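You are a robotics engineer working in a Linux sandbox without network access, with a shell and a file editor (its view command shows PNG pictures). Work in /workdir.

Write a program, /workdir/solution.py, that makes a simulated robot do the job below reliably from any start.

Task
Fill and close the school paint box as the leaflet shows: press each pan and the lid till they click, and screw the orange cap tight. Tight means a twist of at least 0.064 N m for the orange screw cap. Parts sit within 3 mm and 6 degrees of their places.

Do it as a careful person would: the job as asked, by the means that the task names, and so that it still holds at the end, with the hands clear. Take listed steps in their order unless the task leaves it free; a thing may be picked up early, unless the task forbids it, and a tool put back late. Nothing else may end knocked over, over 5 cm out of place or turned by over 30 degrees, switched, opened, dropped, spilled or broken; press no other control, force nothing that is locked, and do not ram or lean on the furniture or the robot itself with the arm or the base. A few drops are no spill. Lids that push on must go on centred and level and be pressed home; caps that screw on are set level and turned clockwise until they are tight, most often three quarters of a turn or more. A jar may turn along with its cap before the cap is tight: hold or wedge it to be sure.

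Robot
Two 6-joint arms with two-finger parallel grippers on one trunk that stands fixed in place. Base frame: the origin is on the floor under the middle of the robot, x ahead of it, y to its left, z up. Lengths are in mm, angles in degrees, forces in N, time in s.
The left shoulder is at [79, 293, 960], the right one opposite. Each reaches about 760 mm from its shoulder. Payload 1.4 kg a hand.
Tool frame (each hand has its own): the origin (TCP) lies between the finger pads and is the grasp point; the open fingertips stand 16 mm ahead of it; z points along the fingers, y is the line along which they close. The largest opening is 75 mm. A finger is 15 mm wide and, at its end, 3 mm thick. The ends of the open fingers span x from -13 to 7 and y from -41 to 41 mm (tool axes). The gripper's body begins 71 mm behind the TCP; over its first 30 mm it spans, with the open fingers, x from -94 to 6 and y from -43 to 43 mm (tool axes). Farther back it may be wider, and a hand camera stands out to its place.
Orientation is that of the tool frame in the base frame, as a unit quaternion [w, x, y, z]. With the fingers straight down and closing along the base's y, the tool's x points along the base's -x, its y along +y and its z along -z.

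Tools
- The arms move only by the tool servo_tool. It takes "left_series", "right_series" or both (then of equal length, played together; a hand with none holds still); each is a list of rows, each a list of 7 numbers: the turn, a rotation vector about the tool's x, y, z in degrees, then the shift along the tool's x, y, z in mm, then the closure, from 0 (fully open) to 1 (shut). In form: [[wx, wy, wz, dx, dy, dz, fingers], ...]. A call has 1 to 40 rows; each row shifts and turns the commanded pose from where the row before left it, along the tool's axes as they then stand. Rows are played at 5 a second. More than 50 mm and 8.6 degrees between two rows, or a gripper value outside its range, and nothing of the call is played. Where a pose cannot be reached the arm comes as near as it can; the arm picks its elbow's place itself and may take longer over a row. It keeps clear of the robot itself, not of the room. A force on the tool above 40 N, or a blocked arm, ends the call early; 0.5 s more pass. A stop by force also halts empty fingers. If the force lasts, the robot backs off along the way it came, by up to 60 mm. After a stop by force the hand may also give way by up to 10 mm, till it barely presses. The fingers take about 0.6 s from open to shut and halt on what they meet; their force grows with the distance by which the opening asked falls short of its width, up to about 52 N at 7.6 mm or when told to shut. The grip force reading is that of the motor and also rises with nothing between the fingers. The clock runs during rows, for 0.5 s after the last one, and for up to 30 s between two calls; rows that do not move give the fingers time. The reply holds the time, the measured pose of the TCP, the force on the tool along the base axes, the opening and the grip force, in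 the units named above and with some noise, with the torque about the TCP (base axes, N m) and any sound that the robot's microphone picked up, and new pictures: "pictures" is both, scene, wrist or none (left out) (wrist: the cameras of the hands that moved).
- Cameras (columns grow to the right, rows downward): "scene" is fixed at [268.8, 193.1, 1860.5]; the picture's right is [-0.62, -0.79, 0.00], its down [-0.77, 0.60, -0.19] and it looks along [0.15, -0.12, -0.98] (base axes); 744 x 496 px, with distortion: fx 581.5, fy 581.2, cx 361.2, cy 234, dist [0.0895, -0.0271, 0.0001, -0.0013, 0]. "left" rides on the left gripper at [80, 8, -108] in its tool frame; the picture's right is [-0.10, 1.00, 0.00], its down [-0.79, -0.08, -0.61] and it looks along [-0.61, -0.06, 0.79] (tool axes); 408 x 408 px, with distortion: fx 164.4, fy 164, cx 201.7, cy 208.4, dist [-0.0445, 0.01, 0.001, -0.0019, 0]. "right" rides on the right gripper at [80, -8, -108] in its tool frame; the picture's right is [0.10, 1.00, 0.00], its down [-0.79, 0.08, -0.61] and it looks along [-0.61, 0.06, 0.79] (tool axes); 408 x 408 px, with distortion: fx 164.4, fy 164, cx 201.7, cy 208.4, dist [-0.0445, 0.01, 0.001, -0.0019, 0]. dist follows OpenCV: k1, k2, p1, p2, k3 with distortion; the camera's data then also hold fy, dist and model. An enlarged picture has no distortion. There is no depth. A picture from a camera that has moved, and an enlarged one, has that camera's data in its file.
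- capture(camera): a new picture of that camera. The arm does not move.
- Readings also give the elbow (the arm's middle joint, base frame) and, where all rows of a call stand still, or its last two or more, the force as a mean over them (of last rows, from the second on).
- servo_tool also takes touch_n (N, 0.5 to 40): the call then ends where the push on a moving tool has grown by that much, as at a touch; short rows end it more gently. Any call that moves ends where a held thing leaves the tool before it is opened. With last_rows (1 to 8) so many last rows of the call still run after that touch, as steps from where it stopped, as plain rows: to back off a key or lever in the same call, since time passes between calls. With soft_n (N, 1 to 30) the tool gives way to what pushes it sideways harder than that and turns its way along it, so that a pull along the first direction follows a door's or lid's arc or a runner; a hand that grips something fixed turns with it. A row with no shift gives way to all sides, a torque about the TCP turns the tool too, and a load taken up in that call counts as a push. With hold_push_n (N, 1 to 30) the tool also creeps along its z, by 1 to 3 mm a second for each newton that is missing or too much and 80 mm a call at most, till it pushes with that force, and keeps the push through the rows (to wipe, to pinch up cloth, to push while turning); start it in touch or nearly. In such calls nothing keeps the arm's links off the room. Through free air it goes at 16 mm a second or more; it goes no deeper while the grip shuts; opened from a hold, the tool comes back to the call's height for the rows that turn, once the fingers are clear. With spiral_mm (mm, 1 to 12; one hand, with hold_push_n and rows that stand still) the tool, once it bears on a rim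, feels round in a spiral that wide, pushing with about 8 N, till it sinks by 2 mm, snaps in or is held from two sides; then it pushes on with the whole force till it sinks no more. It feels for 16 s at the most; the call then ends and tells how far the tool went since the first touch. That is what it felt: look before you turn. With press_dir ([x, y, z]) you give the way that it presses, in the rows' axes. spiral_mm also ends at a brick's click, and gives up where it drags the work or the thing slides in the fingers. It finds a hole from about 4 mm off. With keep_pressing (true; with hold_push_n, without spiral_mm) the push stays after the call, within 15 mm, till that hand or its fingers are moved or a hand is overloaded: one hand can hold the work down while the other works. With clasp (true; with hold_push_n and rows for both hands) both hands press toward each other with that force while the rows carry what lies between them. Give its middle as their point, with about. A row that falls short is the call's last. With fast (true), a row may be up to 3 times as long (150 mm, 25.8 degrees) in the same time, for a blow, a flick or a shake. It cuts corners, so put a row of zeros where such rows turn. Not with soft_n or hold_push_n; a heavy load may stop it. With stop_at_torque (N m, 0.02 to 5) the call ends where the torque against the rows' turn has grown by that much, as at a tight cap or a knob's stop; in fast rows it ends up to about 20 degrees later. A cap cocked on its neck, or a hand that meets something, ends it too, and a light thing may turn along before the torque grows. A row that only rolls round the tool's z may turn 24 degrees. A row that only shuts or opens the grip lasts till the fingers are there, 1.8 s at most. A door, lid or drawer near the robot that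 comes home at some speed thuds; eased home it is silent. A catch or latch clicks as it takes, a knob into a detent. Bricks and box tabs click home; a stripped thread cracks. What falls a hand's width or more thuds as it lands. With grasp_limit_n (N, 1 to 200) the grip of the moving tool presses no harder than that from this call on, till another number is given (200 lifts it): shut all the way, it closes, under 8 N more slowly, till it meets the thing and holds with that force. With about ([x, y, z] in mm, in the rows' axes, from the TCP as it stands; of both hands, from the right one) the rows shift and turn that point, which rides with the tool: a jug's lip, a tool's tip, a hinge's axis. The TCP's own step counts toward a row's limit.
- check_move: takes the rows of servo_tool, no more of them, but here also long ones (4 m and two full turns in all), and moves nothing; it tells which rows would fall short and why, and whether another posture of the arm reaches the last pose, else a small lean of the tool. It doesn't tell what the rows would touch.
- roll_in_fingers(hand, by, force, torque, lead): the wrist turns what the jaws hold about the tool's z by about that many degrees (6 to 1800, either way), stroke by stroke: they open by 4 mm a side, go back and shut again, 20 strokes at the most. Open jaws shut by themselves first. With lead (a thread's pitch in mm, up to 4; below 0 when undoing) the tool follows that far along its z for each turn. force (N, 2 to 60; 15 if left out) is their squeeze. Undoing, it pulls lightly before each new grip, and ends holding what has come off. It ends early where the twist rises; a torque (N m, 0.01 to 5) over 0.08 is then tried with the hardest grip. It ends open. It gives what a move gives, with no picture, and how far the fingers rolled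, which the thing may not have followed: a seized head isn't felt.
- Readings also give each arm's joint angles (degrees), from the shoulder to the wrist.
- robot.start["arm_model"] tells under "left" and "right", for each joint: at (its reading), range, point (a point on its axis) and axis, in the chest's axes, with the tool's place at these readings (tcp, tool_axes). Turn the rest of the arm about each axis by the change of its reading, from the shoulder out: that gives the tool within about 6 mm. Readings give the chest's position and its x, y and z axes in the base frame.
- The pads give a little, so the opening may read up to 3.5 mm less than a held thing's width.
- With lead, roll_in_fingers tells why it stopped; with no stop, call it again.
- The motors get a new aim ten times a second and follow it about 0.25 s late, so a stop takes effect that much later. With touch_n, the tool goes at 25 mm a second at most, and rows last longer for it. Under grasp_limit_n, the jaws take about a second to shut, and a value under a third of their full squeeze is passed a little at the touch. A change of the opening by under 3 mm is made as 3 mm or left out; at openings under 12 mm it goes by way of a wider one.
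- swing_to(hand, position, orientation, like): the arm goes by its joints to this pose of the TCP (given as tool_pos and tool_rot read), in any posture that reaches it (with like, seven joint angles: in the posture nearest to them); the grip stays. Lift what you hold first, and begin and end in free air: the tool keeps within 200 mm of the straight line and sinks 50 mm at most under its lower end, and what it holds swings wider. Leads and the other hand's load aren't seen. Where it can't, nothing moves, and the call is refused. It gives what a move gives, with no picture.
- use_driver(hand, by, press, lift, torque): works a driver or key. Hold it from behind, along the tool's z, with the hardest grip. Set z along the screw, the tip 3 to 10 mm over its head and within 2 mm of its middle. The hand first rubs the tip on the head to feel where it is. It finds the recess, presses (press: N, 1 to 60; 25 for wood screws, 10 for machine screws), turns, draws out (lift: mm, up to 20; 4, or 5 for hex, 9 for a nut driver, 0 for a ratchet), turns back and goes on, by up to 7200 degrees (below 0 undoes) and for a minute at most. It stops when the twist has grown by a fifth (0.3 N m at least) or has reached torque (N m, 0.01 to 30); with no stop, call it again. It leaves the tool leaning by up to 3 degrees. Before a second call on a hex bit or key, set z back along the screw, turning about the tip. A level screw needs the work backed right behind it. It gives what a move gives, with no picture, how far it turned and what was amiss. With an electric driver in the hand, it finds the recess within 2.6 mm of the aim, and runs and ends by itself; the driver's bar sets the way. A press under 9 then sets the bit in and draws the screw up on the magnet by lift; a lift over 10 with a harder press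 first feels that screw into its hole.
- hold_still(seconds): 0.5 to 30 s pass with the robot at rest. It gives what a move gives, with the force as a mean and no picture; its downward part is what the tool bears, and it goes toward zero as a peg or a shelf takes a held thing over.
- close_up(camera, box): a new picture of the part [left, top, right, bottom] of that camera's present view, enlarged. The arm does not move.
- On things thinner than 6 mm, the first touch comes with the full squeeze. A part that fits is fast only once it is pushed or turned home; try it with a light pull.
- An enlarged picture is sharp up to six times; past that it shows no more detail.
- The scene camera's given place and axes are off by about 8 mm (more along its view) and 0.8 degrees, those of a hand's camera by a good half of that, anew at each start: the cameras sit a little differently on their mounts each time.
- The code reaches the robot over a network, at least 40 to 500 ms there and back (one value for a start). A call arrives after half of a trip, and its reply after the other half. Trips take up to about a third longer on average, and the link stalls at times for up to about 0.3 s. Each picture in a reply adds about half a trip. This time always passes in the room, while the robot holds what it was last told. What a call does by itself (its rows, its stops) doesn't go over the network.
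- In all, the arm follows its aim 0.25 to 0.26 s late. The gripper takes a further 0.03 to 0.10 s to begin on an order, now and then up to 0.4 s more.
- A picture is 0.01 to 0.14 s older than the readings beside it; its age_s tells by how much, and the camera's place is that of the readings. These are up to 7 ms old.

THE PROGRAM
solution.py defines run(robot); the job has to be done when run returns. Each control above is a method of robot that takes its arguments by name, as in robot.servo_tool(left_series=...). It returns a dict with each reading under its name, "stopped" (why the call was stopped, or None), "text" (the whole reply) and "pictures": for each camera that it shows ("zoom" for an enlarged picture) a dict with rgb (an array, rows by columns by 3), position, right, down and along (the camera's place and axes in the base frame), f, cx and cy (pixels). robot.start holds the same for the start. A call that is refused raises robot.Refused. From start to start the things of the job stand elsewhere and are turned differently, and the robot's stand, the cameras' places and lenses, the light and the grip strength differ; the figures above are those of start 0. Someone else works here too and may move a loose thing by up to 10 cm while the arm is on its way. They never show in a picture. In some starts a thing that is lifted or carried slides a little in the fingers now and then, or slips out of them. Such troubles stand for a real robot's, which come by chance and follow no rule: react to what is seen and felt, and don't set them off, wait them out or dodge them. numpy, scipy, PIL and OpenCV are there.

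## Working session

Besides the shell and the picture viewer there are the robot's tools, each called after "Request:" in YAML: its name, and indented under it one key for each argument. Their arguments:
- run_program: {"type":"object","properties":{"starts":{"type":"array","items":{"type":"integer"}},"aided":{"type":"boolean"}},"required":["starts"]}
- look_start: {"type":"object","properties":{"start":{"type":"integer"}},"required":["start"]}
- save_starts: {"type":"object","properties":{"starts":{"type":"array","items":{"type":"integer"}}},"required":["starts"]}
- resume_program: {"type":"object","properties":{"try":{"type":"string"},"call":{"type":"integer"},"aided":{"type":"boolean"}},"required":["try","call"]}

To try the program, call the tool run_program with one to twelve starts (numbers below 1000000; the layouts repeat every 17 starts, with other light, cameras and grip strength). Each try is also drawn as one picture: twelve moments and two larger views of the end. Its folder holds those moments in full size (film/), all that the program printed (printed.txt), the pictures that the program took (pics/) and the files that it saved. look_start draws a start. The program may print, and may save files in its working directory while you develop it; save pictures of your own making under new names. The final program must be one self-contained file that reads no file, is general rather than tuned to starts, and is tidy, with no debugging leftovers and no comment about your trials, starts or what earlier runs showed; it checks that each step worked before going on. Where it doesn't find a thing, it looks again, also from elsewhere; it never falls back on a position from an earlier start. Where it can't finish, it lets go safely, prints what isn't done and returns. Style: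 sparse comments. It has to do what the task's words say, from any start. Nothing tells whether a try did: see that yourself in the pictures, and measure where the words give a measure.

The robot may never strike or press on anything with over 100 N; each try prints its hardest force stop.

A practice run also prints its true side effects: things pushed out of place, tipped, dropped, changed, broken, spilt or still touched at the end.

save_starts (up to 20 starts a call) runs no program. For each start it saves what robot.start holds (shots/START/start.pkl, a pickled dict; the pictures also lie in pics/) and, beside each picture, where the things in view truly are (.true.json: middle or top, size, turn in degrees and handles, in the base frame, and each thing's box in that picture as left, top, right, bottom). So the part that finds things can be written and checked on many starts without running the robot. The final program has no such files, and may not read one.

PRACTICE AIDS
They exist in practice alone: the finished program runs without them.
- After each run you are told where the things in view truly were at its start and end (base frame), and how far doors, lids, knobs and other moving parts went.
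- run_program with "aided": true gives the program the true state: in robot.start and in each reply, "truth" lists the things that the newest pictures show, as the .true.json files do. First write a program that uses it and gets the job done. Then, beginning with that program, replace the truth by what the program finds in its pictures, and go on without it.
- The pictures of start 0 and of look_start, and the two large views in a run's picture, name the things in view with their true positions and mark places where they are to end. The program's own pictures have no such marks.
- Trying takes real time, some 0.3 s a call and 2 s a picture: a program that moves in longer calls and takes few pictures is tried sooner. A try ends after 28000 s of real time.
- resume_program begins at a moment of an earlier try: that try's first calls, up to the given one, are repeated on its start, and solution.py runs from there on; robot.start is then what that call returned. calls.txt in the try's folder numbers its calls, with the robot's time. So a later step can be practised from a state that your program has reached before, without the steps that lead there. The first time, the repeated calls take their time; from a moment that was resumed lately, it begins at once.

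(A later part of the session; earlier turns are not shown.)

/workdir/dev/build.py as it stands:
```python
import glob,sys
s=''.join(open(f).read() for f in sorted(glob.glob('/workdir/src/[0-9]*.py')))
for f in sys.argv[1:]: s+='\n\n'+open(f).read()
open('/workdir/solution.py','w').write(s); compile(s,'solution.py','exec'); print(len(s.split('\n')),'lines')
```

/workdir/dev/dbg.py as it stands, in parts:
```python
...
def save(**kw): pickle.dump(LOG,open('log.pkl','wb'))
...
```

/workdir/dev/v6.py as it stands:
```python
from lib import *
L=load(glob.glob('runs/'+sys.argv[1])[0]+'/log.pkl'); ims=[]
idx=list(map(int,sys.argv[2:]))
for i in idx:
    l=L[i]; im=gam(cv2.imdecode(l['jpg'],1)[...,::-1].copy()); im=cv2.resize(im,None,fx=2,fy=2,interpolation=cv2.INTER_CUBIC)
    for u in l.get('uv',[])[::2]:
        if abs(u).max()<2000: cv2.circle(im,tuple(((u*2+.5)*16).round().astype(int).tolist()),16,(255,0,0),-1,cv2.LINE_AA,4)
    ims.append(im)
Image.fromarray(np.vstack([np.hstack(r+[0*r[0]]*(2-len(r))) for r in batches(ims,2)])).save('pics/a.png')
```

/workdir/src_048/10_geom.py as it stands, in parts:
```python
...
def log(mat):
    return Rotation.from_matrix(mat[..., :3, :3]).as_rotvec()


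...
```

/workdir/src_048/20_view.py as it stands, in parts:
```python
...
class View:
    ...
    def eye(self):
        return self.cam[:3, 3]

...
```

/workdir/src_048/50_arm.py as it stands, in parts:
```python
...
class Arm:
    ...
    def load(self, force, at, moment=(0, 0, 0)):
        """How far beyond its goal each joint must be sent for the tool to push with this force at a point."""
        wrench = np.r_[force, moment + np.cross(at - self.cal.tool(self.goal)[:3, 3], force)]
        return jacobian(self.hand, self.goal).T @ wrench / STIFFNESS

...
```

```bash
cd /workdir && w(){ awk -F'[[|]' -v a=$2 -v b=$3 '$2>=a && $2<=b' runs/048_start$1/trace.txt | grep -v 'box [lr] \|hold \|slid' | cut -c1-220; echo; }; w 343 750 850; w 343 1590 1640; w 316 1225 1270; w 327 1205 1260
```

```text
[751|227]   offset feel_in [-0.5 -0.3 -1.4 -0.2  0.1  0.4] F [-1.2  0.4  1.7]
[756|227]   !! right ['follow', 'press', 'insert'] ['stops so far: 6', 'stopped in row 3 (right hand): the arm was blocked (hand on something outside); the commanded pose is now the measured one']
[758|227]   pressed clicks 8 [-4.5  1.4 23.3] [-5.  4.  1.]
[758|227]   let_go 25.5 [-4.5  1.4 23.3] [-5.  4.  1.] at [-21.4  37.   16.2] yaw 0 w 21.0
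[764|227]  inserted green pan True [0. 0. 0. 0. 0. 0.]
[764|227] **  poke green pan
[778|228]   pressed clicks 8 [-4.7 -1.6 21.6] [  0.  -1. -12.]
[781|228] ** SETBACK green pan the part does not click advance persist fit_in
[782|228]  look_again pan [-14.   40.   12.5]
[798|234]    seat pan 3 0.15 122 [-0.3 -0.8  0.1  0.2 -0.1  0.2]
[798|234]    track views_of<look_in_box 0.36 69 [ 0.1  4.9  5.6  0.4 -1.4 -2.4] open 74.7
[798|234]    track views_of<look_in_box 0.34 62 [-0.2  3.8 -0.6  4.2 -1.7 -2.3] open 74.7
[798|234]    track views_of<look_in_box 0.31 74 [-1.9  4.6  5.2  3.   4.2 -0.4] open 74.7
[798|234]    track views_of<look_in_box 0.32 52 [-6.   5.4 -2.  -3.  -5.4 -4.3] open 74.7
[798|234]    track views_of<look_in_box 0.73 72 [13.   3.4  5.6  1.1 12.5 -7.3] open 74.7
[798|234]    track views_of<look_in_box 0.46 71 [ 6.6  4.4  4.6 -0.2 -4.6 -8.5] open 74.7
[798|234]    track views_of<look_in_box 0.41 46 [-6.7 -0.9 -3.4  1.9  7.8 -7.7] open 74.7
[798|234]    track views_of<look_in_box 0.43 50 [-7.4  1.2 -2.8  1.4 -2.  -7.9] open 74.7
[798|234]    track views_of<look_in_box 0.43 38 [-4.9  1.3 -6.   4.1  5.8 -5.5] open 74.7
[798|234]   in_box False [-14.   40.   12.5] [  0.   0. 100.]
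[804|238]   identify [-14.  40.  18.] ('pan', 0.89, array([ 4.7, 42.1, 17.3]), 0)
[804|238] plan left at [ 4.7 42.1 17.3] w 22.0 tilt 37 cost 13.9 g [-0.  -1.9  8.4] askew 0 margin 36
[808|240]    track find<take 0.98 74 [ 0.3  1.5 -0.3 -0.3  0.4 -0. ] open 29.3
[812|241]    track find<take 0.93 67 [ 0.7  0.3 -0.   0.1 -0.1  0.2] open 29.3
[816|242]    track find<take 0.88 49 [ 0.2 -0.3  0.1  0.  -0.2  0. ] open 29.3
[819|243]    track find<take 0.91 46 [ 0.3  0.4 -0.4 -0.   0.1  0. ] open 29.3
[822|244]  taken 21.3 paint [31. 47. 22.]
[822|244]  bring put_down [-129.   253.    38.5] tilt 7 up [0.  0.5 0.9]
[829|245]   let_go 38.0 [-0.6  0.   4.7] [ 5. -1.  1.] at [-123.5  257.    20.8] yaw 45 w 21.3
[834|245]  look_again pan [-127.4  253.1   14.5]
[840|247]   identify [-127.4  253.1    6. ] ('pan', 0.97, array([-131.5,  249.1,    8.6]), 0)
[840|247] plan left at [-131.5  249.1    8.6] w 22.0 tilt 30 cost 5.5 g [-0.   5.8 16.4] askew 0 margin 46
[842|248]    track find<take 0.99 76 [ 0.2 -0.2  0.2 -0.1  0.5  0. ] open 36.0
[846|249]    track find<take 0.96 76 [-0.2  0.  -0.2 -0.1 -0.   0. ] open 36.0
[848|250]    track find<take 0.84 76 [ 0.6  0.5 -0.5  0.1  0.   0. ] open 36.0

[1594|437]   let_go 52.0 [ 2.1 -0.7  2.8] [4. 6. 1.] at [-126.1    1.5   24.8] yaw 30 w 29.0
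[1600|437] plan right at [-124.3    2.1    9. ] w 26.0 tilt 7 cost 1.8 g [ 1.5  0.  17. ] askew 0 margin 23
[1609|438]    track find<take 0.05 46 [-13.1  -5.9   0.7   0.1  -0.5   9.2] open 41.4
[1609|439]    track find<take 0.14 49 [-19.8  -0.1  -0.3   0.2  -2.6 -30.6] open 41.4
[1609|439] ** SETBACK dabber the part is not where it was take transfer advance
[1611|439]  look_again dabber [-124.3    2.1    9. ]
[1616|441]   identify [-124.3    2.1    6. ] None
[1616|441]  scan 1 ['dabber']
[1626|445]   identify [-110.5  -60.4    5. ] ('dabber', 0.84, array([-109.5,  -60. ,    9.1]), 175)
[1626|445] plan right at [-109.5  -60.     9.1] w 26.0 tilt 12 cost 2.5 g [ 1.5  0.  17. ] askew 0 margin 28
[1633|446]    track find<take 0.87 58 [-1.6  1.  -0.  -0.3  0.8  0.5] open 39.8
[1636|447]    track find<take 0.92 58 [-0.1  0.3  0.1  0.4 -0.2 -0. ] open 39.8
[1638|448]    track find<take 0.88 58 [ 0.3 -0.2  0.2  0.3 -0.2  0.1] open 39.8

[1225|327]   offset line_up [-0.9 -0.9  0.6 -0.4 -0.3 -0.1] F [-1.9  0.7  0. ]
[1229|329]   offset line_up [ 0.  -0.1  1.  -0.2 -0.2 -0.1] F [-2.3  1.8 -0.1]
[1232|331]   offset feel_in [-1.2  0.9 -6.9  0.1  0.1 -0.1] F [-0.7  1.   2.4]
[1237|333]   offset feel_in [-0.4  0.6 -0.5  0.   0.   0.2] F [0.8 0.5 1.4]
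[1237|333]   let_go 44.0 [0.8 0.5 1.4] [7. 6. 0.] at [ 39.  -82.   31.8] yaw 90 w 33.3
[1243|335]    seat well 1 0.42 27 [ 0.1 -0.1 -0.1  0.   0.1  0. ]
[1243|335] ** SETBACK water well the part may not be in its place transfer advance persist
[1245|335]  look_again well [ 39.  -88.   16.5]
[1254|341]    seat well 3 0.99 81 [ 0.2 -0.3  0.7 -0.   0.1  0. ]
[1254|341]   in_box True [ 39.2 -88.3  17.2] [ -0.    0.2 100. ]
[1257|343]    seat well 1 0.99 27 [ 0.2 -0.4  0.9  0.1 -0.  -0. ]
[1257|343]    seat well 1 0.28 27 [-0.5  0.3 -2.  -0.   0.   0. ]
[1257|343]    seat well 1 0.17 27 [-0.5  0.  -2.1 -0.  -0.2  0.1]
[1257|343] ===== cap cpu 58 [188, 182]
[1257|343] plan left at [-34.5 211.2   5.3] w 31.7 tilt 23 cost 1.9 g [ 0.   4.4 15.6] askew 0 margin 46
[1260|344]    track find<take 0.95 63 [-0.9 -1.3  0.4  0.6  0.5 -0. ] open 45.9
[1265|345]    track find<take 0.94 64 [-0.  -0.2  0.4  0.2  0.2  0. ] open 45.9
[1270|346]    track find<take 0.94 64 [-0.4  2.2  0.4 -0.1  0.1  0. ] open 45.9

[1206|312]   offset line_up [ 0.4  0.7 -0.4 -0.   0.2  0.1] F [-0.6  0.2  0.4]
[1210|314]   offset line_up [ 0.6  0.8  0.4 -0.1 -0.4  0.2] F [-1.5 -0.4  1.5]
[1216|316]   offset feel_in [-0.5  0.3 -1.1 -0.3 -0.1 -0.1] F [0.  0.7 1.3]
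[1216|316]   let_go 44.0 [0.  0.7 1.3] [-10.   5.   0.] at [ 40.3 -95.4  32. ] yaw -90 w 33.1
[1224|318]    seat well 1 0.72 27 [-0.2 -0.4 -0.3  0.3 -0.1  0. ]
[1224|318] ** SETBACK water well the part may not be in its place transfer advance persist
[1227|318]  look_again well [ 39.  -88.   16.5]
[1236|324]    seat well 3 0.95 81 [-0.5 -0.5  0.8  0.2 -0.2  0. ]
[1236|324]   in_box True [ 38.5 -88.5  17.3] [  0.3   0.3 100. ]
[1240|326]    seat well 1 0.98 27 [ 0.1 -0.6  0.5  0.2 -0.1  0. ]
[1240|326]    seat well 1 0.15 27 [-0.3  1.  -1.3 -0.4 -0.  -0. ]
[1240|326]    seat well 1 0.08 27 [-0.1  0.  -0.3 -0.  -0.1  0. ]
[1240|326] ===== cap cpu 59 [192, 187]
[1240|326] plan right at [-125.   -66.2    5.6] w 31.7 tilt 15 cost 0.7 g [-0.   3.  16.1] askew 0 margin 48
[1244|327]    track find<take 0.95 62 [-0.2  1.8 -0.1  0.1  0.2 -0. ] open 45.9
[1247|328]    track find<take 0.94 62 [ 0.4 -0.3 -0.2 -0.1  0.  -0. ] open 45.9
[1251|329]    track find<take 0.92 63 [ 0.4 -0.1  0.  -0.   0.   0. ] open 45.9
[1256|330]  taken 30.0 paint []
[1256|330]  bring insert [ 39. -88.  59.] tilt 16 up [0. 0. 1.]
```

```bash
cd /workdir && python dev/v6.py 048_start325 154 155 157 168; python -c "
from PIL import Image
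im=Image.open('pics/a.png'); im.resize((im.width*2//3,im.height*2//3)).save('pics/a.png')"
```

```text
(no output)
```

View /workdir/pics/a.png

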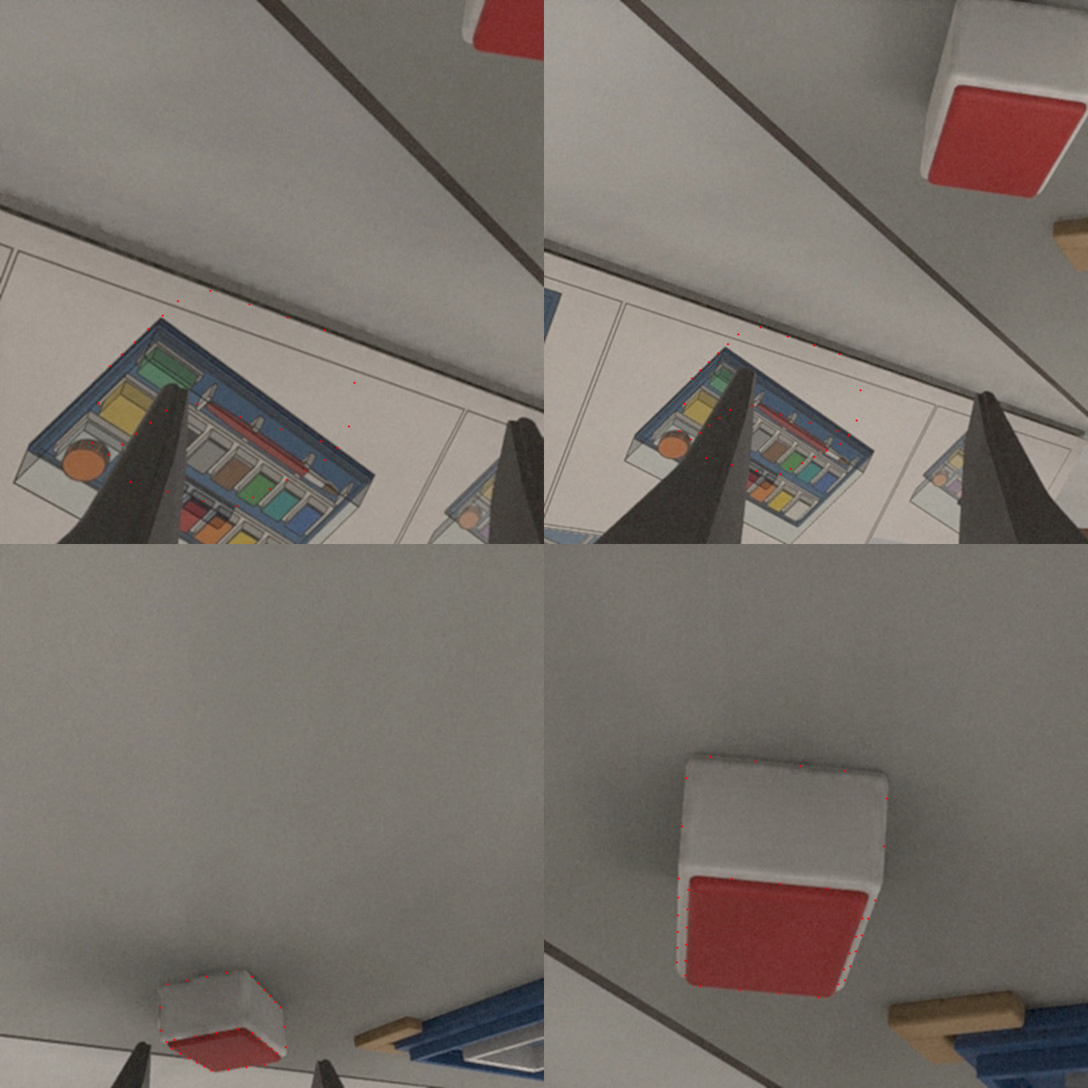

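```bash
cd /workdir && cat > dev/c3.py <<'E'
from lib import *
L=load('runs/048_start325/log.pkl')
for i in (153,154,155,156,157,158,160,168,169):
    l=L[i]; print(i,l['time'],l['hand'],np.degrees(l['q']) if abs(l['q']).max()<7 else l['q'],'tool',l['tool'][:3,3],l['tool'][:3,2],'cam',l['cam'][:3,3],l['cam'][:3,2],l['f'],l['centre'], l.get('start',np.eye(4))[:3,3])
E
python dev/c3.py; awk '{t=$0} /6[12][0-9]\.[0-9] s|63[0-3]\.[0-9] s/' runs/048_start325/calls.txt | head -30; head -3 runs/048_start325/calls.txt; cat src/50_arm.py
```

```text
153 610.6 left [-23.52  69.17  48.3   32.5   13.43 -15.6 ] tool [31.61 40.15 28.46] [ 0.62  0.   -0.79] cam [-100.15   51.1    63.86] [ 0.97 -0.06 -0.25] 393.5 [211.7 246.1] [0. 0. 0.]
154 629.7 right [  6.97  79.99  24.87  49.95  34.1  -41.61] tool [  54.07 -198.64   33.45] [ 0.34  0.59 -0.74] cam [ -10.03 -314.96   62.02] [ 0.48  0.86 -0.17] 971.2 [249.1 433.5] [  73.45 -185.12    7.12]
155 629.7 right [  6.97  79.91  24.53  49.34  34.11 -41.63] tool [  57.25 -198.23   37.01] [ 0.35  0.59 -0.73] cam [  -7.32 -314.62   64.17] [ 0.48  0.86 -0.16] 671.2 [232.7 376.3] [  73.45 -185.12    7.12]
156 632.7 right [  7.81  62.67  56.48  19.69  24.53 -14.25] tool [  81.51 -195.4    70.77] [ 0.59  0.48 -0.65] cam [ -25.73 -277.8    83.57] [ 0.8   0.6  -0.05] 910.7 [146.7 610.4] [  84.11 -186.2    22.39]
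157 632.7 right [  7.88  62.65  57.1   19.79  24.31 -14.29] tool [  78.53 -195.65   66.57] [ 0.58  0.48 -0.66] cam [ -28.64 -277.89   80.97] [ 0.8   0.6  -0.07] 504.2 [169.1 448.8] [  84.11 -186.2    22.39]
158 635.6 right [  6.6   71.27  38.44  29.92  39.3  -37.13] tool [  97.79 -181.21   84.7 ] [ 0.47  0.67 -0.57] cam [  30.42 -299.17   83.76] [0.5  0.87 0.05] 956.8 [159.1 573.4] [ 103.06 -177.32   40.78]
160 639.6 right [ 18.93  61.45  59.38   6.95 -22.09  16.02] tool [ 107.99 -173.18   97.33] [ 0.85 -0.12 -0.52] cam [ -26.65 -158.19   87.24] [ 0.99 -0.11  0.11] 822.0 [182.8 529.7] [ 114.77 -174.6    52.55]
168 659.8 right [  7.18  74.02  33.97  43.58  34.17 -41.19] tool [  66.61 -194.67   51.83] [ 0.37  0.59 -0.71] cam [   0.97 -311.24   75.79] [ 0.49  0.86 -0.14] 957.9 [153.3 556. ] [  72.86 -184.18    7.46]
169 664.9 right [  7.16  73.71  39.86  38.26  34.25 -41.39] tool [  64.41 -195.07   28.95] [ 0.37  0.59 -0.71] cam [  -0.85 -311.8    53.14] [ 0.49  0.86 -0.14] 974.8 [201.1 368. ] [  73.49 -184.81    7.68]
385 610.6 s servo_tool
386 610.8 s close_up
387 611.2 s close_up
388 612.9 s servo_tool
389 614.4 s servo_tool
390 615.9 s servo_tool
391 617.2 s servo_tool
392 618.4 s servo_tool
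393 619.5 s servo_tool
394 620.8 s servo_tool
395 625.4 s servo_tool
396 629.7 s servo_tool
397 630.0 s close_up
398 630.3 s close_up
399 632.7 s servo_tool
400 632.9 s close_up
401 633.3 s close_up
1133 1611.1 s servo_tool
1134 1611.3 s close_up
1135 1611.7 s close_up
1136 1614.6 s servo_tool
1137 1614.9 s close_up
1138 1615.3 s close_up
1139 1618.6 s servo_tool
1140 1618.8 s close_up
1141 1619.2 s close_up
1142 1623.5 s servo_tool
1143 1623.7 s close_up
1144 1624.2 s close_up
1145 1625.2 s servo_tool
1 0.9 s swing_to
2 4.8 s servo_tool
3 5.0 s close_up


# ---------------------------------------------------------------- one arm

STIFFNESS = np.array([80e3, 80e3, 80e3, 10e3, 10e3, 10e3])  # N mm per radian
MOST_LAG = 8.8 * DEG  # a joint that lags its command by much more counts as blocked
JOINT_LOW, JOINT_HIGH = np.array([[-100, -25, 25, -76, -75, -113], [100, 100, 160, 76, 75, 113]]) * DEG
# An elbow command past straight would draw the hand back. DRAW_IN bends it with the wrist kept on its line.
STRAIGHTEST, DRAW_IN = 19 * DEG, np.array([0, -0.5, 1, -0.5, 0, 0])
# The corners of the gripper's body and of its camera, and how far each has to stay from the middle of the trunk.
BULK = np.r_[corners((-96, -46, -105), (8, 46, -66)), corners((80, -20, -124), (101, 20, -99))]
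KEEP_OFF = np.repeat((175.0, 152.0), 8)


def camera_pose(pic):
    axes = Rotation.from_matrix(np.transpose([pic["right"], pic["down"], pic["along"]]))
    return pose(axes.as_matrix(), pic["position"])


def between(a, b, shares):
    step, shares = gap(a, b), np.asarray(shares)[:, None]
    return pose(Rotation.from_rotvec(shares * step[3:]).as_matrix() @ a[:3, :3], a[:3, 3] + shares * step[:3])


def rows_between(hand, a, b):
    """The fewest rows that lead straight from one joint command to another."""
    for n in itertools.count(1):
        qs = np.linspace(a, b, n + 1)
        tools = chain(hand, qs)[0]
        steps = inv(tools[:-1]) @ tools[1:]
        shifts, turns = steps[:, :3, 3], log(steps) / DEG
        if norm(shifts).max() < 49 and norm(turns).max() < 8.5:
            return list(zip(qs[1:], np.c_[turns, shifts]))


class Arm:
    """Moves and looks with one arm. Poses given to it are true ones, in the box's frame.

    To the shared list clicks it adds 1 for each catch that it hears take, and -1 for each that lets go.
    """

    def __init__(self, robot, hand, box, clicks):
        self.robot, self.hand, self.clicks = robot, hand, clicks
        self.note(robot.start)
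        self.aim, self.asked = self.q, self.opening
        self.goal, self.trim, self.adrift, self.parked = self.q, np.zeros(6), True, False
        self.cal = Calibration(hand, box, inv(self.read) @ camera_pose(robot.start["pictures"][hand]))

    def note(self, reply):
        w, x, y, z = reply[self.hand + "_tool_rot"]
        self.read = pose(Rotation.from_quat([x, y, z, w]).as_matrix(), reply[self.hand + "_tool_pos"])
        self.q = joints(self.hand, self.read)[0]
        self.opening = reply[self.hand + "_gripper_width"]
        self.reply = reply
        self.listen(reply)

    def listen(self, reply):
        heard = " ".join(line for line in reply["text"].splitlines() if line.startswith("heard"))
        self.clicks += [1 if sound == "snap" else -1 for sound, _ in itertools.groupby(re.findall("snap|pop", heard))]

    def clicked_since(self, count):
        return self.clicks[count:][-1:] == [1]

    @property
    def tool(self):
        return self.cal.tool(self.q)

    def room(self, tool):
        """Joint readings for tool poses, and the margin to the arm's limits (mm or degrees; below 0: out of reach)."""
        q, spare = self.cal.joints(tool)
        bulk = apply(chain(self.hand, q)[0], BULK)[..., :2]
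        trunk = (norm(np.maximum(abs(bulk) - (0, 260), 0)) - KEEP_OFF).min(-1)
        return q, np.min([np.minimum(q - JOINT_LOW, JOINT_HIGH - q).min(-1) / DEG, spare, trunk], 0)

    def play(self, qs, opening=None, may_stop=False, **options):
        """Runs through these joint commands, one a row. If it may stop, returns why it did, or None."""
        self.asked = self.asked if opening is None else opening
        closure = float(np.clip(1 - self.asked / OPEN, 0, 1))
        qs = [q + max(STRAIGHTEST - q[2], 0) * DRAW_IN for q in qs]
        path = [row for a, b in zip([self.aim, *qs], qs) for row in rows_between(self.hand, a, b)]
        for part in batches(path, 40):
            rows = [[*step.round(5).tolist(), closure] for _, step in part]
            self.note(self.robot.servo_tool(**{self.hand + "_series": rows}, **options))
            self.aim = part[-1][0]
            misses = np.array(re.findall(r"short by ([\d.]+) mm and ([\d.]+) deg", self.reply["text"]), float)
            self.adrift |= misses.size > 0
            stop = self.reply["stopped"] or ("out of reach" if (misses > 6).any() else None)
            if stop:
                self.aim, self.goal, self.trim, self.adrift = self.q, self.q, np.zeros(6), True
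                if may_stop:
                    return stop
                raise Setback(stop)
        return None

    def anchor(self):
        """Sets the commanded pose outright: at the start and after a stop it is known only roughly."""
        x, y, z, w = Rotation.from_matrix(self.read[:3, :3]).as_quat().tolist()
        with contextlib.suppress(self.robot.Refused):
            reply = self.robot.swing_to(hand=self.hand, position=self.read[:3, 3].tolist(), orientation=[w, x, y, z],
                                        like=self.reply[self.hand + "_joint angles"])
            self.aim, self.goal, self.trim, self.adrift = self.q, self.q, np.zeros(6), False
            self.note(reply)

    def follow(self, qs, opening=None, rest=1, **options):
        self.goal = qs[-1]
        return self.play(np.r_[qs, [qs[-1]] * rest].reshape(-1, 6) + self.trim if rest else qs + self.trim,
                         opening, **options)

    def line(self, start, end, pace):
        step = gap(start, end)
        n = int(max(norm(step[:3]) / pace, norm(step[3:]) / (7 * DEG))) + 1
        return self.cal.joints(between(start, end, np.arange(1, n + 1) / n))[0]

    def slide(self, *tools, pace=20, **options):
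        """Goes straight from pose to pose, by pace mm a row."""
        stops = (self.cal.tool(self.goal),) + tools
        return self.follow(np.concatenate([self.line(a, b, pace) for a, b in zip(stops, stops[1:])]), **options)

    def settle(self, within=0.7, tries=3):
        """Makes up for what the soft joints fall short of their goal."""
        before = np.inf
        for _ in range(tries):
            distance, angle = norm(gap(self.tool, self.cal.tool(self.goal)).reshape(2, 3))
            if distance < within and angle < 0.8 * DEG:
                break
            if distance > max(18, before - 4):
                self.goal, self.trim = self.q, np.zeros(6)
                raise Setback("something holds the arm up")
            self.trim, before = self.trim + min(0.8, 14 / distance) * (self.goal - self.q), distance
            self.follow([self.goal])

    def nudge(self, step):
        """Adds a small step to all commands that follow."""
        tool = self.cal.tool(self.goal)
        self.trim = self.trim + self.cal.joints(moved(tool, step))[0] - self.cal.joints(tool)[0]

    def load(self, force, at, moment=(0, 0, 0)):
        """How far beyond its goal each joint must be sent for the tool to push with this force at a point."""
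        wrench = np.r_[force, moment + np.cross(at - self.cal.tool(self.goal)[:3, 3], force)]
        return jacobian(self.hand, self.goal).T @ wrench / STIFFNESS

    def press(self, at, forces):
        """Pushes down at a point, harder and harder, until something clicks. A push leans if that spares the wrist."""
        goal, trim, count = self.goal, self.trim, len(self.clicks)
        ways = np.outer(np.linspace(0, 0.5, 6), self.tool[:3, 2] * (1, 1, 0)) - Z
        for force in forces:
            self.goal = goal
            loads = np.array([self.load(force * way, at) for way in ways])
            excess = np.maximum(abs(goal + trim + loads - self.q).max(1) / MOST_LAG, 1)
            self.trim = trim + loads[excess.argmin()] / excess.min()
            self.follow([goal], rest=2, may_stop=True)
            if self.clicked_since(count):
                break
        self.goal, self.trim = self.q, np.zeros(6)

    def dip(self, height, depth=0.0):
        """Rises by height and sinks slowly to depth below the goal: then friction acts alike each time."""
        tool = self.cal.tool(self.goal)
        levels = np.r_[np.multiply(height, (0.5, 1, 1))[:3 * (height > 0)], np.arange(height - 1.5, -depth, -1.5), -depth]
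        self.follow(self.cal.joints(pose(tool[:3, :3], tool[:3, 3] + np.outer(levels, Z)))[0])

    def touch_down(self):
        for _ in range(6):
            height = self.tool[2, 3]
            self.slide(raised(self.cal.tool(self.goal), -5), pace=2.6)
            if height - self.tool[2, 3] < 2.5:
                break

    def let_go(self, opening, push=0.7):
        """Takes all strain but a light push out of the arm, so that it drags nothing along, and opens the fingers."""
        self.goal = self.q
        self.trim = self.load(-push * Z, self.tool[:3, 3])
        self.follow([self.goal], rest=0, may_stop=True)
        for _ in range(3):
            self.grip(opening, 2, may_stop=True)
            if self.opening > opening - 1.5:
                break
        self.trim = np.zeros(6)

    def rise(self, height, **options):
        self.slide(backed(self.cal.tool(self.goal), height), pace=12, **options)

    def grip(self, opening, rows=1, **options):
        return self.play([self.aim] * rows, opening, **options)

    def look(self, points=None, margin=0.0):
        """An enlarged picture that holds the points, or the whole view."""
        lens, box = self.robot.start["pictures"][self.hand], np.array([0, 0, 408, 408])
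        if points is not None:
            local = apply(inv(self.cal.camera(self.q)), np.reshape(points, (-1, 3)))
            depth = np.maximum(local[:, 2:], 20)
            flat = np.clip(local[:, :2] / depth, -1.5, 1.5)
            uv = flat * (1 + lens["dist"][0] * (flat ** 2).sum(1, keepdims=True)) * lens["f"] + (lens["cx"], lens["cy"])
            pad = margin * lens["f"] / depth * (1 + (flat ** 2).sum(1, keepdims=True))
            low, high = np.clip((uv - pad).min(0), 0, 408), np.clip((uv + pad).max(0), 0, 408)
            half = np.clip((high - low).max() / 2, 34, 204)
            middle = np.clip((low + high) / 2, half, 408 - half)
            box = np.r_[middle - half, middle + half]
        reply = self.robot.close_up(camera=self.hand, box=[int(b) for b in box])
        self.listen(reply)
        pic = reply["pictures"]["zoom"]
        q = joints(self.hand, camera_pose(pic) @ inv(self.cal.seat))[0]
        view = View(pic, self.cal.camera(q))
        view.q, view.arm, view.tool, view.opening = q, self, self.cal.tool(q), self.opening
        view.block_fingers(view.tool, self.opening)
        return view

    def travel(self, tool, terrain, carried=None, opening=None, above=35.0):
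        """Goes to a pose in free air. An empty hand that is stopped on the way rises and sets out once more."""
        self.cal.unpin()
        for last in (carried is not None, True):
            if self.adrift:
                self.anchor()
            self.trim = np.zeros(6)
            if not self.follow(self.route(tool, terrain, carried, opening, above), opening, may_stop=not last):
                return
            self.slide(moved(self.tool, (25, 0, 50)), may_stop=True)

    def route(self, tool, terrain, carried, opening, above):
        """The way by the joints to a pose, with the shoulder raised to stay above everything."""
        end = self.cal.joints(tool)[0]
        rough = self.cal.tool(self.goal + np.linspace(0, 1, 30)[:, None] * (end - self.goal))
        steps = gap(rough[:-1], rough[1:])
        n = int(np.maximum(norm(steps[:, :3]) / 40, norm(steps[:, 3:]) / (8 * DEG)).sum()) + 2
        qs = self.goal + np.linspace(0, 1, n + 1)[:, None] * (end - self.goal)
        points = hand_points(max(self.asked, opening or 0))
        points = points if carried is None else np.r_[points, carried]
        swept = apply(self.cal.tool(qs), points)
        clear = terrain.clearance(swept)
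        way = np.r_[0, np.cumsum(norm(np.diff(swept, axis=0)).max(1))]
        wanted = np.minimum(above, np.minimum(clear[0] + 0.5 * way, clear[-1] + 0.5 * (way[-1] - way)))
        lift = np.maximum(wanted - clear, 0)
        lift[1:-1] = np.maximum(lift, 0.6 * ndimage.maximum_filter1d(lift, 3))[1:-1]
        qs[:, 1] -= lift / np.maximum(norm(chain(self.hand, qs)[0][:, :2, 3] - arm_root(self.hand)[:2]) - 60, 120)
        return qs[1:]

    def vantages(self, target, distance, terrain, slant=20.0, above=25.0):
        """Tool poses that see the target slant degrees off the fingers' direction, their lines of sight and costs."""
        yaw, tilt = np.meshgrid(np.arange(-135, 136, 15), np.arange(-30, 46, 7.5))
        turns = facing(yaw.ravel(), tilt.ravel())
        spot = self.cal.seat[:3, 3] + distance * (rot(Y, -slant * DEG) @ Z)
        tools = pose(turns, target - turns @ spot)
        q, margin = self.room(tools)
        good = (margin > 0) & (terrain.clearance(apply(tools, hand_points(self.asked))) > above)
        sight = unit(target - (tools @ self.cal.seat)[:, :3, 3])
        return tools[good], sight[good], abs(q - self.goal).max(-1)[good] / (300 * DEG) + 1.2 * np.exp(-margin[good] / 10)

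    def find_fingers(self):
        """Learns the camera's seat from the open fingers in its picture."""
        mount = self.cal.mount()
        view = self.look(apply(self.tool, finger_sections(OPEN)[:, :3].reshape(-1, 3)), 6)
        view.cam, view.clear[2:-2, 2:-2] = mount, 1
        shift = carry_over(view.eye, np.zeros(3))
        outline = finger_outline(OPEN)
        fit = Fit(lambda *_: outline, [view], np.eye(4), shift @ np.diag(sigmas(5, 0.4) ** 2) @ shift.T,
                  (8, 6, 4, 3, 2, 1, 0.7, 0.5))
        if fit.share > 0.65:
            self.cal.add_mount(inv(fit.pose) @ mount, shift.T @ fit.info @ shift / 2)
        return fit.share > 0.65

    def find_box(self, view, edges, learn=True):
        """Corrects the view's camera pose by the box's edges in it. Returns whether they were found."""
        shift = carry_over(view.eye, np.zeros(3))
        doubt = shift @ self.cal.doubt(view.q) @ shift.T
        fit = Fit(lambda *_: edges, [view], np.eye(4), 4 * doubt, (4, 3, 2, 1, 1))
        if fit.share < 0.85 and fit.count > 150:
            for start in box_guesses(view, 50, 2.0)[:3]:
                wide = Fit(lambda *_: edges, [view], start, 9 * doubt + np.diag(sigmas(4, 1) ** 2), (8, 6, 4, 2, 1, 1), np.eye(4))
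                fit = max(fit, wide, key=lambda f: f.support)
        if fit.share < (0.5 if norm(fit.pose[:3, 3]) < 8 else 0.75) or fit.support < 60:
            return False
        shift = carry_over(view.eye, fit.pose[:3, 3])
        view.cam = inv(fit.pose) @ view.cam
        if learn and fit.share > 0.7:
            self.cal.add_camera(view.q, view.cam, shift.T @ fit.info @ shift)
        view.tool = view.cam @ inv(self.cal.mount())
        return True
```

```bash
cd /workdir && cat src/15_calib.py; sed -n 60,138p src/10_geom.py; grep -c "replan" runs/04[4-8]_start*/trace.txt | grep -v ":0"; ls runs/048_start325 runs/048_start325/pics | head -20
```

```text
# ---------------------------------------------------------------- self-calibration

class Calibration:
    """Where an arm's tool and camera truly are in the box's frame, learnt from what the camera sees.

    The unknowns are the box's pose, the joints' offsets, their sag and the camera's seat.
    For fine work in one posture, a patch takes up what they leave unexplained.
    """

    SPREAD = np.r_[sigmas((30, 30, 15), (0.3, 0.3, 2)), np.multiply((0.4, 0.5, 0.5, 3, 3, 3), DEG),
                   np.multiply((0, 0.05, 0.05, 0.1, 0.1, 0), DEG / 100) + 1e-9, sigmas(4, 0.6)]
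    DROOP = np.multiply((0, -0.45, 0.5, 0, 0, 0), DEG)
    SAG = np.multiply((0, 0.17, -0.1, 0.52, 0.61, 0), DEG / 100)
    LEAN = np.multiply((0, 0, 0, 0, 0.6, 0), DEG)
    PLAY = sigmas(0.8, 0.13)

    def __init__(self, hand, box, seat):
        self.hand, self.box, self.seat = hand, box, seat
        self.values, self.spread = np.zeros(24), np.diag(self.SPREAD ** 2)
        self.sightings, self.seat_info = [], np.zeros((6, 6))
        self.seat_sum, self.patch = np.zeros(6), np.eye(4)

    def slack(self, q, values):
        tool, axes, points = chain(self.hand, q)
        weight = apply(tool, [[-40.0, 0, -100]])
        lever = (np.cross(weight - points, -Z) * axes).sum(-1)
        return self.DROOP + values[6:12] + (self.SAG + values[12:18]) * lever

    @staticmethod
    def give(values):
        return 3.5 * abs(values[9]) / DEG

    def base(self, values):
        return self.patch @ inv(moved(self.box, self.LEAN + values[:6]))

    def tool(self, q, values=None):
        values = self.values if values is None else values
        return self.base(values) @ chain(self.hand, q + self.slack(q, values), self.give(values))[0]

    def mount(self, values=None):
        return moved(self.seat, (self.values if values is None else values)[18:])

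    def camera(self, q, values=None):
        return self.tool(q, values) @ self.mount(values)

    def joints(self, tool):
        """The joint readings at which the tool truly has this pose, and how much farther the arm may stretch."""
        give = self.give(self.values)
        q, stretch = joints(self.hand, inv(self.base(self.values)) @ tool, give, FULL_STRETCH - max(5, give / 2))
        return q - self.slack(q, self.values), FULL_STRETCH - max(12, 0.8 * give) - stretch

    def slopes(self, q):
        here = self.camera(q)
        return np.stack([gap(here, self.camera(q, self.values + 1e-5 * e)) / 1e-5 for e in np.eye(24)], -1)

    def doubt(self, q):
        """Covariance of the camera's pose at these joint readings."""
        slopes = self.slopes(q)
        return slopes @ self.spread @ slopes.T + np.diag(self.PLAY ** 2)

    def pin(self, q, camera):
        patch = camera @ inv(self.camera(q)) @ self.patch
        self.patch = pose(exp(log(patch)), patch[:3, 3])

    def unpin(self):
        self.patch = np.eye(4)

    def add_camera(self, q, camera, info):
        self.sightings.append((q, camera, np.linalg.solve(np.eye(6) + info * self.PLAY ** 2, info)))
        self.solve()

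    def add_mount(self, mount, info):
        self.seat_info = self.seat_info + info
        self.seat_sum = self.seat_sum + info @ gap(self.seat, mount)
        self.solve()

    def solve(self):
        self.unpin()
        for _ in range(2 if len(self.sightings) < 8 else 1):
            info, pull = np.diag(self.SPREAD ** -2.0), -self.values / self.SPREAD ** 2
            info[18:, 18:] += self.seat_info
            pull[18:] += self.seat_sum - self.seat_info @ self.values[18:]
            if self.sightings:
                q, seen, trust = map(np.array, zip(*self.sightings))
                slopes, miss = self.slopes(q), gap(self.camera(q), seen)
                if len(q) > 4:
                    trust = trust / (1 + np.einsum("ni,nij,nj->n", miss, trust, miss) / 30)[:, None, None]
                info += np.einsum("nia,nij,njb->ab", slopes, trust, slopes, optimize=True)
                pull += np.einsum("nia,nij,nj->a", slopes, trust, miss)
            scale = np.outer(self.SPREAD, self.SPREAD)
            self.spread = np.linalg.inv(info * scale) * scale
            self.values = self.values + self.spread @ pull


def carry_over(frm, to):
    """Turns a small step of a rigid thing, given at one point, into its step at another point."""
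    out = np.eye(6)
    out[:3, 3:] = np.cross(np.eye(3), to - frm).T
    return out

def sigmas(mm, degrees):
    return np.r_[np.broadcast_to(mm, 3), np.broadcast_to(degrees, 3) * DEG]


def batches(items, size):
    return [items[first:first + size] for first in range(0, len(items), size)]


def corners(lo, hi):
    return np.array(list(itertools.product(*zip(lo, hi))), float)


# ---------------------------------------------------------------- arm kinematics

DOWN = np.diag([-1.0, 1.0, -1.0])
UPPER_ARM, FOREARM, ELBOW_BEND, WRIST = 264.0, np.hypot(245, 60), np.arctan2(60, 245), 74.0
FULL_STRETCH = UPPER_ARM + FOREARM + 1
TOOL_OFFSET = np.array([44.0, 0, 166.3])


def arm_root(hand):
    return np.array([60.0, 300.0 * SIDE[hand], 960.0])


def facing(yaw, tilt):
    """Fingers down, then leaned forward by tilt and turned by yaw (degrees)."""
    return rot(Z, np.multiply(yaw, DEG)) @ rot(Y, np.multiply(tilt, -DEG)) @ DOWN


def chain(hand, q, give=0.0):
    """Tool pose in the base frame, with each joint's axis and a point on it.

    Near full stretch the wrist falls short of what the joints say, the more so the greater give is.
    """
    q = np.moveaxis(np.asarray(q, float), -1, 0)
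    spin = rot(Z, q[0])
    out, across = spin[..., 0], spin[..., 1]

    def link(length, from_up):
        return length * (np.sin(from_up)[..., None] * out + np.cos(from_up)[..., None] * Z)

    shoulder = arm_root(hand) + 20 * out
    elbow = shoulder + link(UPPER_ARM, q[1])
    span = elbow + link(FOREARM, q[1] + q[2] - ELBOW_BEND) - shoulder
    wrist = shoulder + span - unit(span) * give ** 2 / 4 / (FULL_STRETCH - norm(span))[..., None]
    centre = wrist + link(WRIST, q[1] + q[2] + q[3])
    pitched = spin @ rot(Y, q[1] + q[2] + q[3] - np.pi)
    turn = pitched @ rot(X, q[4]) @ DOWN @ rot(Z, q[5])
    axes = np.stack([Z + 0 * out, across, across, across, pitched[..., 0], turn[..., 2]], -2)
    points = np.stack([shoulder - 20 * out, shoulder, elbow, wrist, centre, centre], -2)
    return pose(turn, centre + turn @ TOOL_OFFSET), axes, points


def jacobian(hand, q):
    tool, axes, points = chain(hand, q)
    lever = np.cross(axes, tool[..., None, :3, 3] - points)
    return np.swapaxes(np.concatenate([lever, axes], -1), -1, -2)


def joints(hand, tool, give=0.0, most=FULL_STRETCH):
    """Joint angles for tool poses in the base frame, up to a most stretch, and the stretch that the poses need."""
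    turn = tool[..., :3, :3]
    w = tool[..., :3, 3] - turn @ TOOL_OFFSET - arm_root(hand)
    spin = np.arctan2(w[..., 1], w[..., 0])
    local = rot(Z, -spin) @ turn
    pitch = np.arctan2(local[..., 0, 2], -local[..., 2, 2])
    sway = np.arcsin(np.clip(local[..., 1, 2], -1, 1))
    ahead = np.cos(pitch)[..., None] * local[..., 0, :] + np.sin(pitch)[..., None] * local[..., 2, :]
    roll = np.arctan2(ahead[..., 1], -ahead[..., 0])
    r = np.hypot(w[..., 0], w[..., 1]) - 20 - WRIST * np.sin(pitch)
    h = w[..., 2] + WRIST * np.cos(pitch)
    spare = FULL_STRETCH - np.hypot(r, h)
    stretch = FULL_STRETCH - (spare + np.sign(spare) * np.sqrt(np.maximum(spare ** 2 - give ** 2, 0))) / 2
    span = np.minimum(stretch, most)
    bend = np.arccos(np.clip((span ** 2 - UPPER_ARM ** 2 - FOREARM ** 2) / (2 * UPPER_ARM * FOREARM), -1, 1))
    lift = np.arctan2(r, h) - np.arctan2(FOREARM * np.sin(bend), UPPER_ARM + FOREARM * np.cos(bend))
    elbow = bend + ELBOW_BEND
    return np.stack([spin, lift, elbow, np.pi - lift - elbow - pitch, sway, roll], -1), stretch
runs/046_start303/trace.txt:1
runs/047_start295/trace.txt:1
runs/048_start324/trace.txt:1
runs/048_start325/trace.txt:3
runs/048_start325:
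calls.txt
film
film.png
log.pkl
parts.pkl
pics
printed.txt
solution.py
trace.txt

runs/048_start325/pics:
000_left.json
000_left.png
000_right.json
000_right.png
000_scene.json
000_scene.png
003_zoom.json
003_zoom.png
```

```bash
cd /workdir && cat > solution.py <<'E'
def run(robot):
    print(robot.start["text"])
    print(robot.hold_still(seconds=1)["text"])
    robot.capture(camera="right")
    robot.capture(camera="scene")
E
```

```text
(no output)
```

Request:
resume_program:
  try: "048_start325"
  call: 396

```text
start 325: the program ran to its end; ended at 632 s after 3 calls; force stops 0; side effects: none; picture: runs/049_start325/film.png
truly, at the start (base frame, mm): paint brush middle [501.0, 320.0, 764.0], turned -90.0 degrees; yellow dabber middle [499.0, 447.0, 761.0], turned 114.0 degrees; green eraser middle [424.0, 358.0, 759.0], turned 86.0 degrees; square water well middle [444.0, 259.0, 764.0], turned -54.0 degrees; white paint pan middle [565.0, -373.0, 759.0], turned -141.0 degrees; yellow paint pan middle [671.0, -213.0, 759.0], turned -154.0 degrees; orange paint pan middle [649.0, -387.0, 754.0], turned 2.0 degrees; red paint pan middle [648.0, -145.0, 759.0], turned -33.0 degrees; pink paint pan middle [670.0, -323.0, 759.0], turned -52.0 degrees; purple paint pan middle [438.0, -254.0, 759.0], turned -29.0 degrees; blue paint pan middle [441.0, -172.0, 759.0], turned -18.0 degrees; teal paint pan middle [579.0, -294.0, 759.0], turned 16.0 degrees; green paint pan middle [391.0, -308.0, 747.0], turned -121.0 degrees; brown paint pan middle [506.0, -224.0, 759.0], turned -131.0 degrees; grey paint pan middle [388.0, -211.0, 747.0], turned 32.0 degrees; black paint pan middle [449.0, -382.0, 756.0], turned -42.0 degrees
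truly, at the end (base frame, mm): paint brush middle [501.0, 320.0, 764.0], turned -90.0 degrees; yellow dabber middle [499.0, 447.0, 761.0], turned 114.0 degrees; green eraser middle [424.0, 358.0, 759.0], turned 85.0 degrees; square water well middle [444.0, 259.0, 764.0], turned -54.0 degrees; white paint pan middle [617.0, 137.0, 764.0], turned -90.0 degrees; yellow paint pan middle [617.0, 109.0, 764.0], turned -90.0 degrees; orange paint pan middle [617.0, 81.0, 764.0], turned 90.0 degrees; red paint pan middle [648.0, -145.0, 759.0], turned -33.0 degrees; purple paint pan middle [438.0, -254.0, 759.0], turned -29.0 degrees; blue paint pan middle [441.0, -172.0, 759.0], turned -18.0 degrees; teal paint pan middle [579.0, -294.0, 759.0], turned 16.0 degrees; green paint pan middle [391.0, -308.0, 747.0], turned -121.0 degrees; brown paint pan middle [506.0, -224.0, 759.0], turned -131.0 degrees; grey paint pan middle [388.0, -211.0, 747.0], turned 32.0 degrees; black paint pan middle [449.0, -383.0, 756.0], turned -44.0 degrees; orange screw cap middle [443.0, -10.0, 757.0], turned -70.0 degrees
time: 629.7
left_tool_pos: [275.2, 476.6, 925.7]
left_tool_rot: [0.032, -0.395, 0.918, 0.022]
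left_wrist_force: [0.6, 0.4, 0.0]
left_moment: [0.01, -0.01, -0.02]
left_gripper_width: 74.9
left_gripper_force: 0.1
left_joint angles: [-39.6, 8.1, 0.0, 107.7, 59.9, 91.3, 6.9]
left_elbow: [104.0, 336.8, 1221.0]
right_tool_pos: [646.9, -159.4, 787.4]
right_tool_rot: [0.287, -0.443, 0.823, 0.21]
right_wrist_force: [1.1, -1.1, 0.3]
right_moment: [-0.01, 0.06, -0.05]
right_gripper_width: 35.9
right_gripper_force: 0.0
right_joint angles: [6.9, 78.5, 0.0, 26.4, 49.6, 55.9, -41.7]
right_elbow: [337.1, -266.0, 1012.9]
right joints allow a turn about the tool's z of: [0.0, -70.0]
chest position: [-0.1, -0.1, 959.9]
chest axes: [[1.0, 0.0001, 0.0], [-0.0001, 1.0, 0.0], [0.0, 0.0, 1.0]]
time: 631.4
left_tool_pos: [275.2, 476.6, 925.7]
left_tool_rot: [0.032, -0.395, 0.918, 0.022]
left_wrist_force: [0.3, -0.5, 0.3]
left_mean force: [0.69, 0.04, 0.03]
left_moment: [0.05, 0.0, -0.01]
left_gripper_width: 74.9
left_gripper_force: 0.1
left_joint angles: [-39.7, 8.1, 0.0, 107.7, 59.9, 91.3, 6.9]
left_elbow: [104.0, 336.1, 1221.1]
right_tool_pos: [648.5, -158.8, 781.6]
right_tool_rot: [0.289, -0.443, 0.822, 0.209]
right_wrist_force: [8.4, 1.3, -0.8]
right_mean force: [9.02, 0.91, -1.7]
right_moment: [-0.06, 0.0, -0.04]
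right_gripper_width: 35.9
right_gripper_force: 0.0
right_joint angles: [6.9, 79.1, 0.0, 26.6, 48.4, 55.9, -41.6]
right_elbow: [337.0, -265.9, 1010.0]
chest position: [-0.1, -0.1, 959.9]
chest axes: [[1.0, 0.0, 0.0], [0.0, 1.0, 0.0], [0.0, 0.0, 1.0]]
```

```bash
cd /workdir && python dev/build.py dev/dbg.py; ls runs/049_start325/pics runs/049_start325/film | tail -30; python - <<'E'
from PIL import Image
import glob
fs=sorted(glob.glob('runs/049_start325/pics/*.png')); print(fs[-4:])
a=Image.open([f for f in fs if 'right' in f][-1]).resize((744,744)); b=Image.open([f for f in fs if 'scene' in f][-1]).resize((1116,744))
im=Image.new('RGB',(1860,744)); im.paste(a,(0,0)); im.paste(b,(744,0)); im.save('pics/a.png')
E
```

```text
2497 lines
runs/049_start325/film:
00_0s.png
01_29s.png
02_56s.png
03_98s.png
04_122s.png
05_156s.png
06_198s.png
07_251s.png
08_318s.png
09_444s.png
10_551s.png
11_632s.png

runs/049_start325/pics:
445_right.json
445_right.png
446_scene.json
446_scene.png
['runs/049_start325/pics/445_right.png', 'runs/049_start325/pics/446_scene.png']
```

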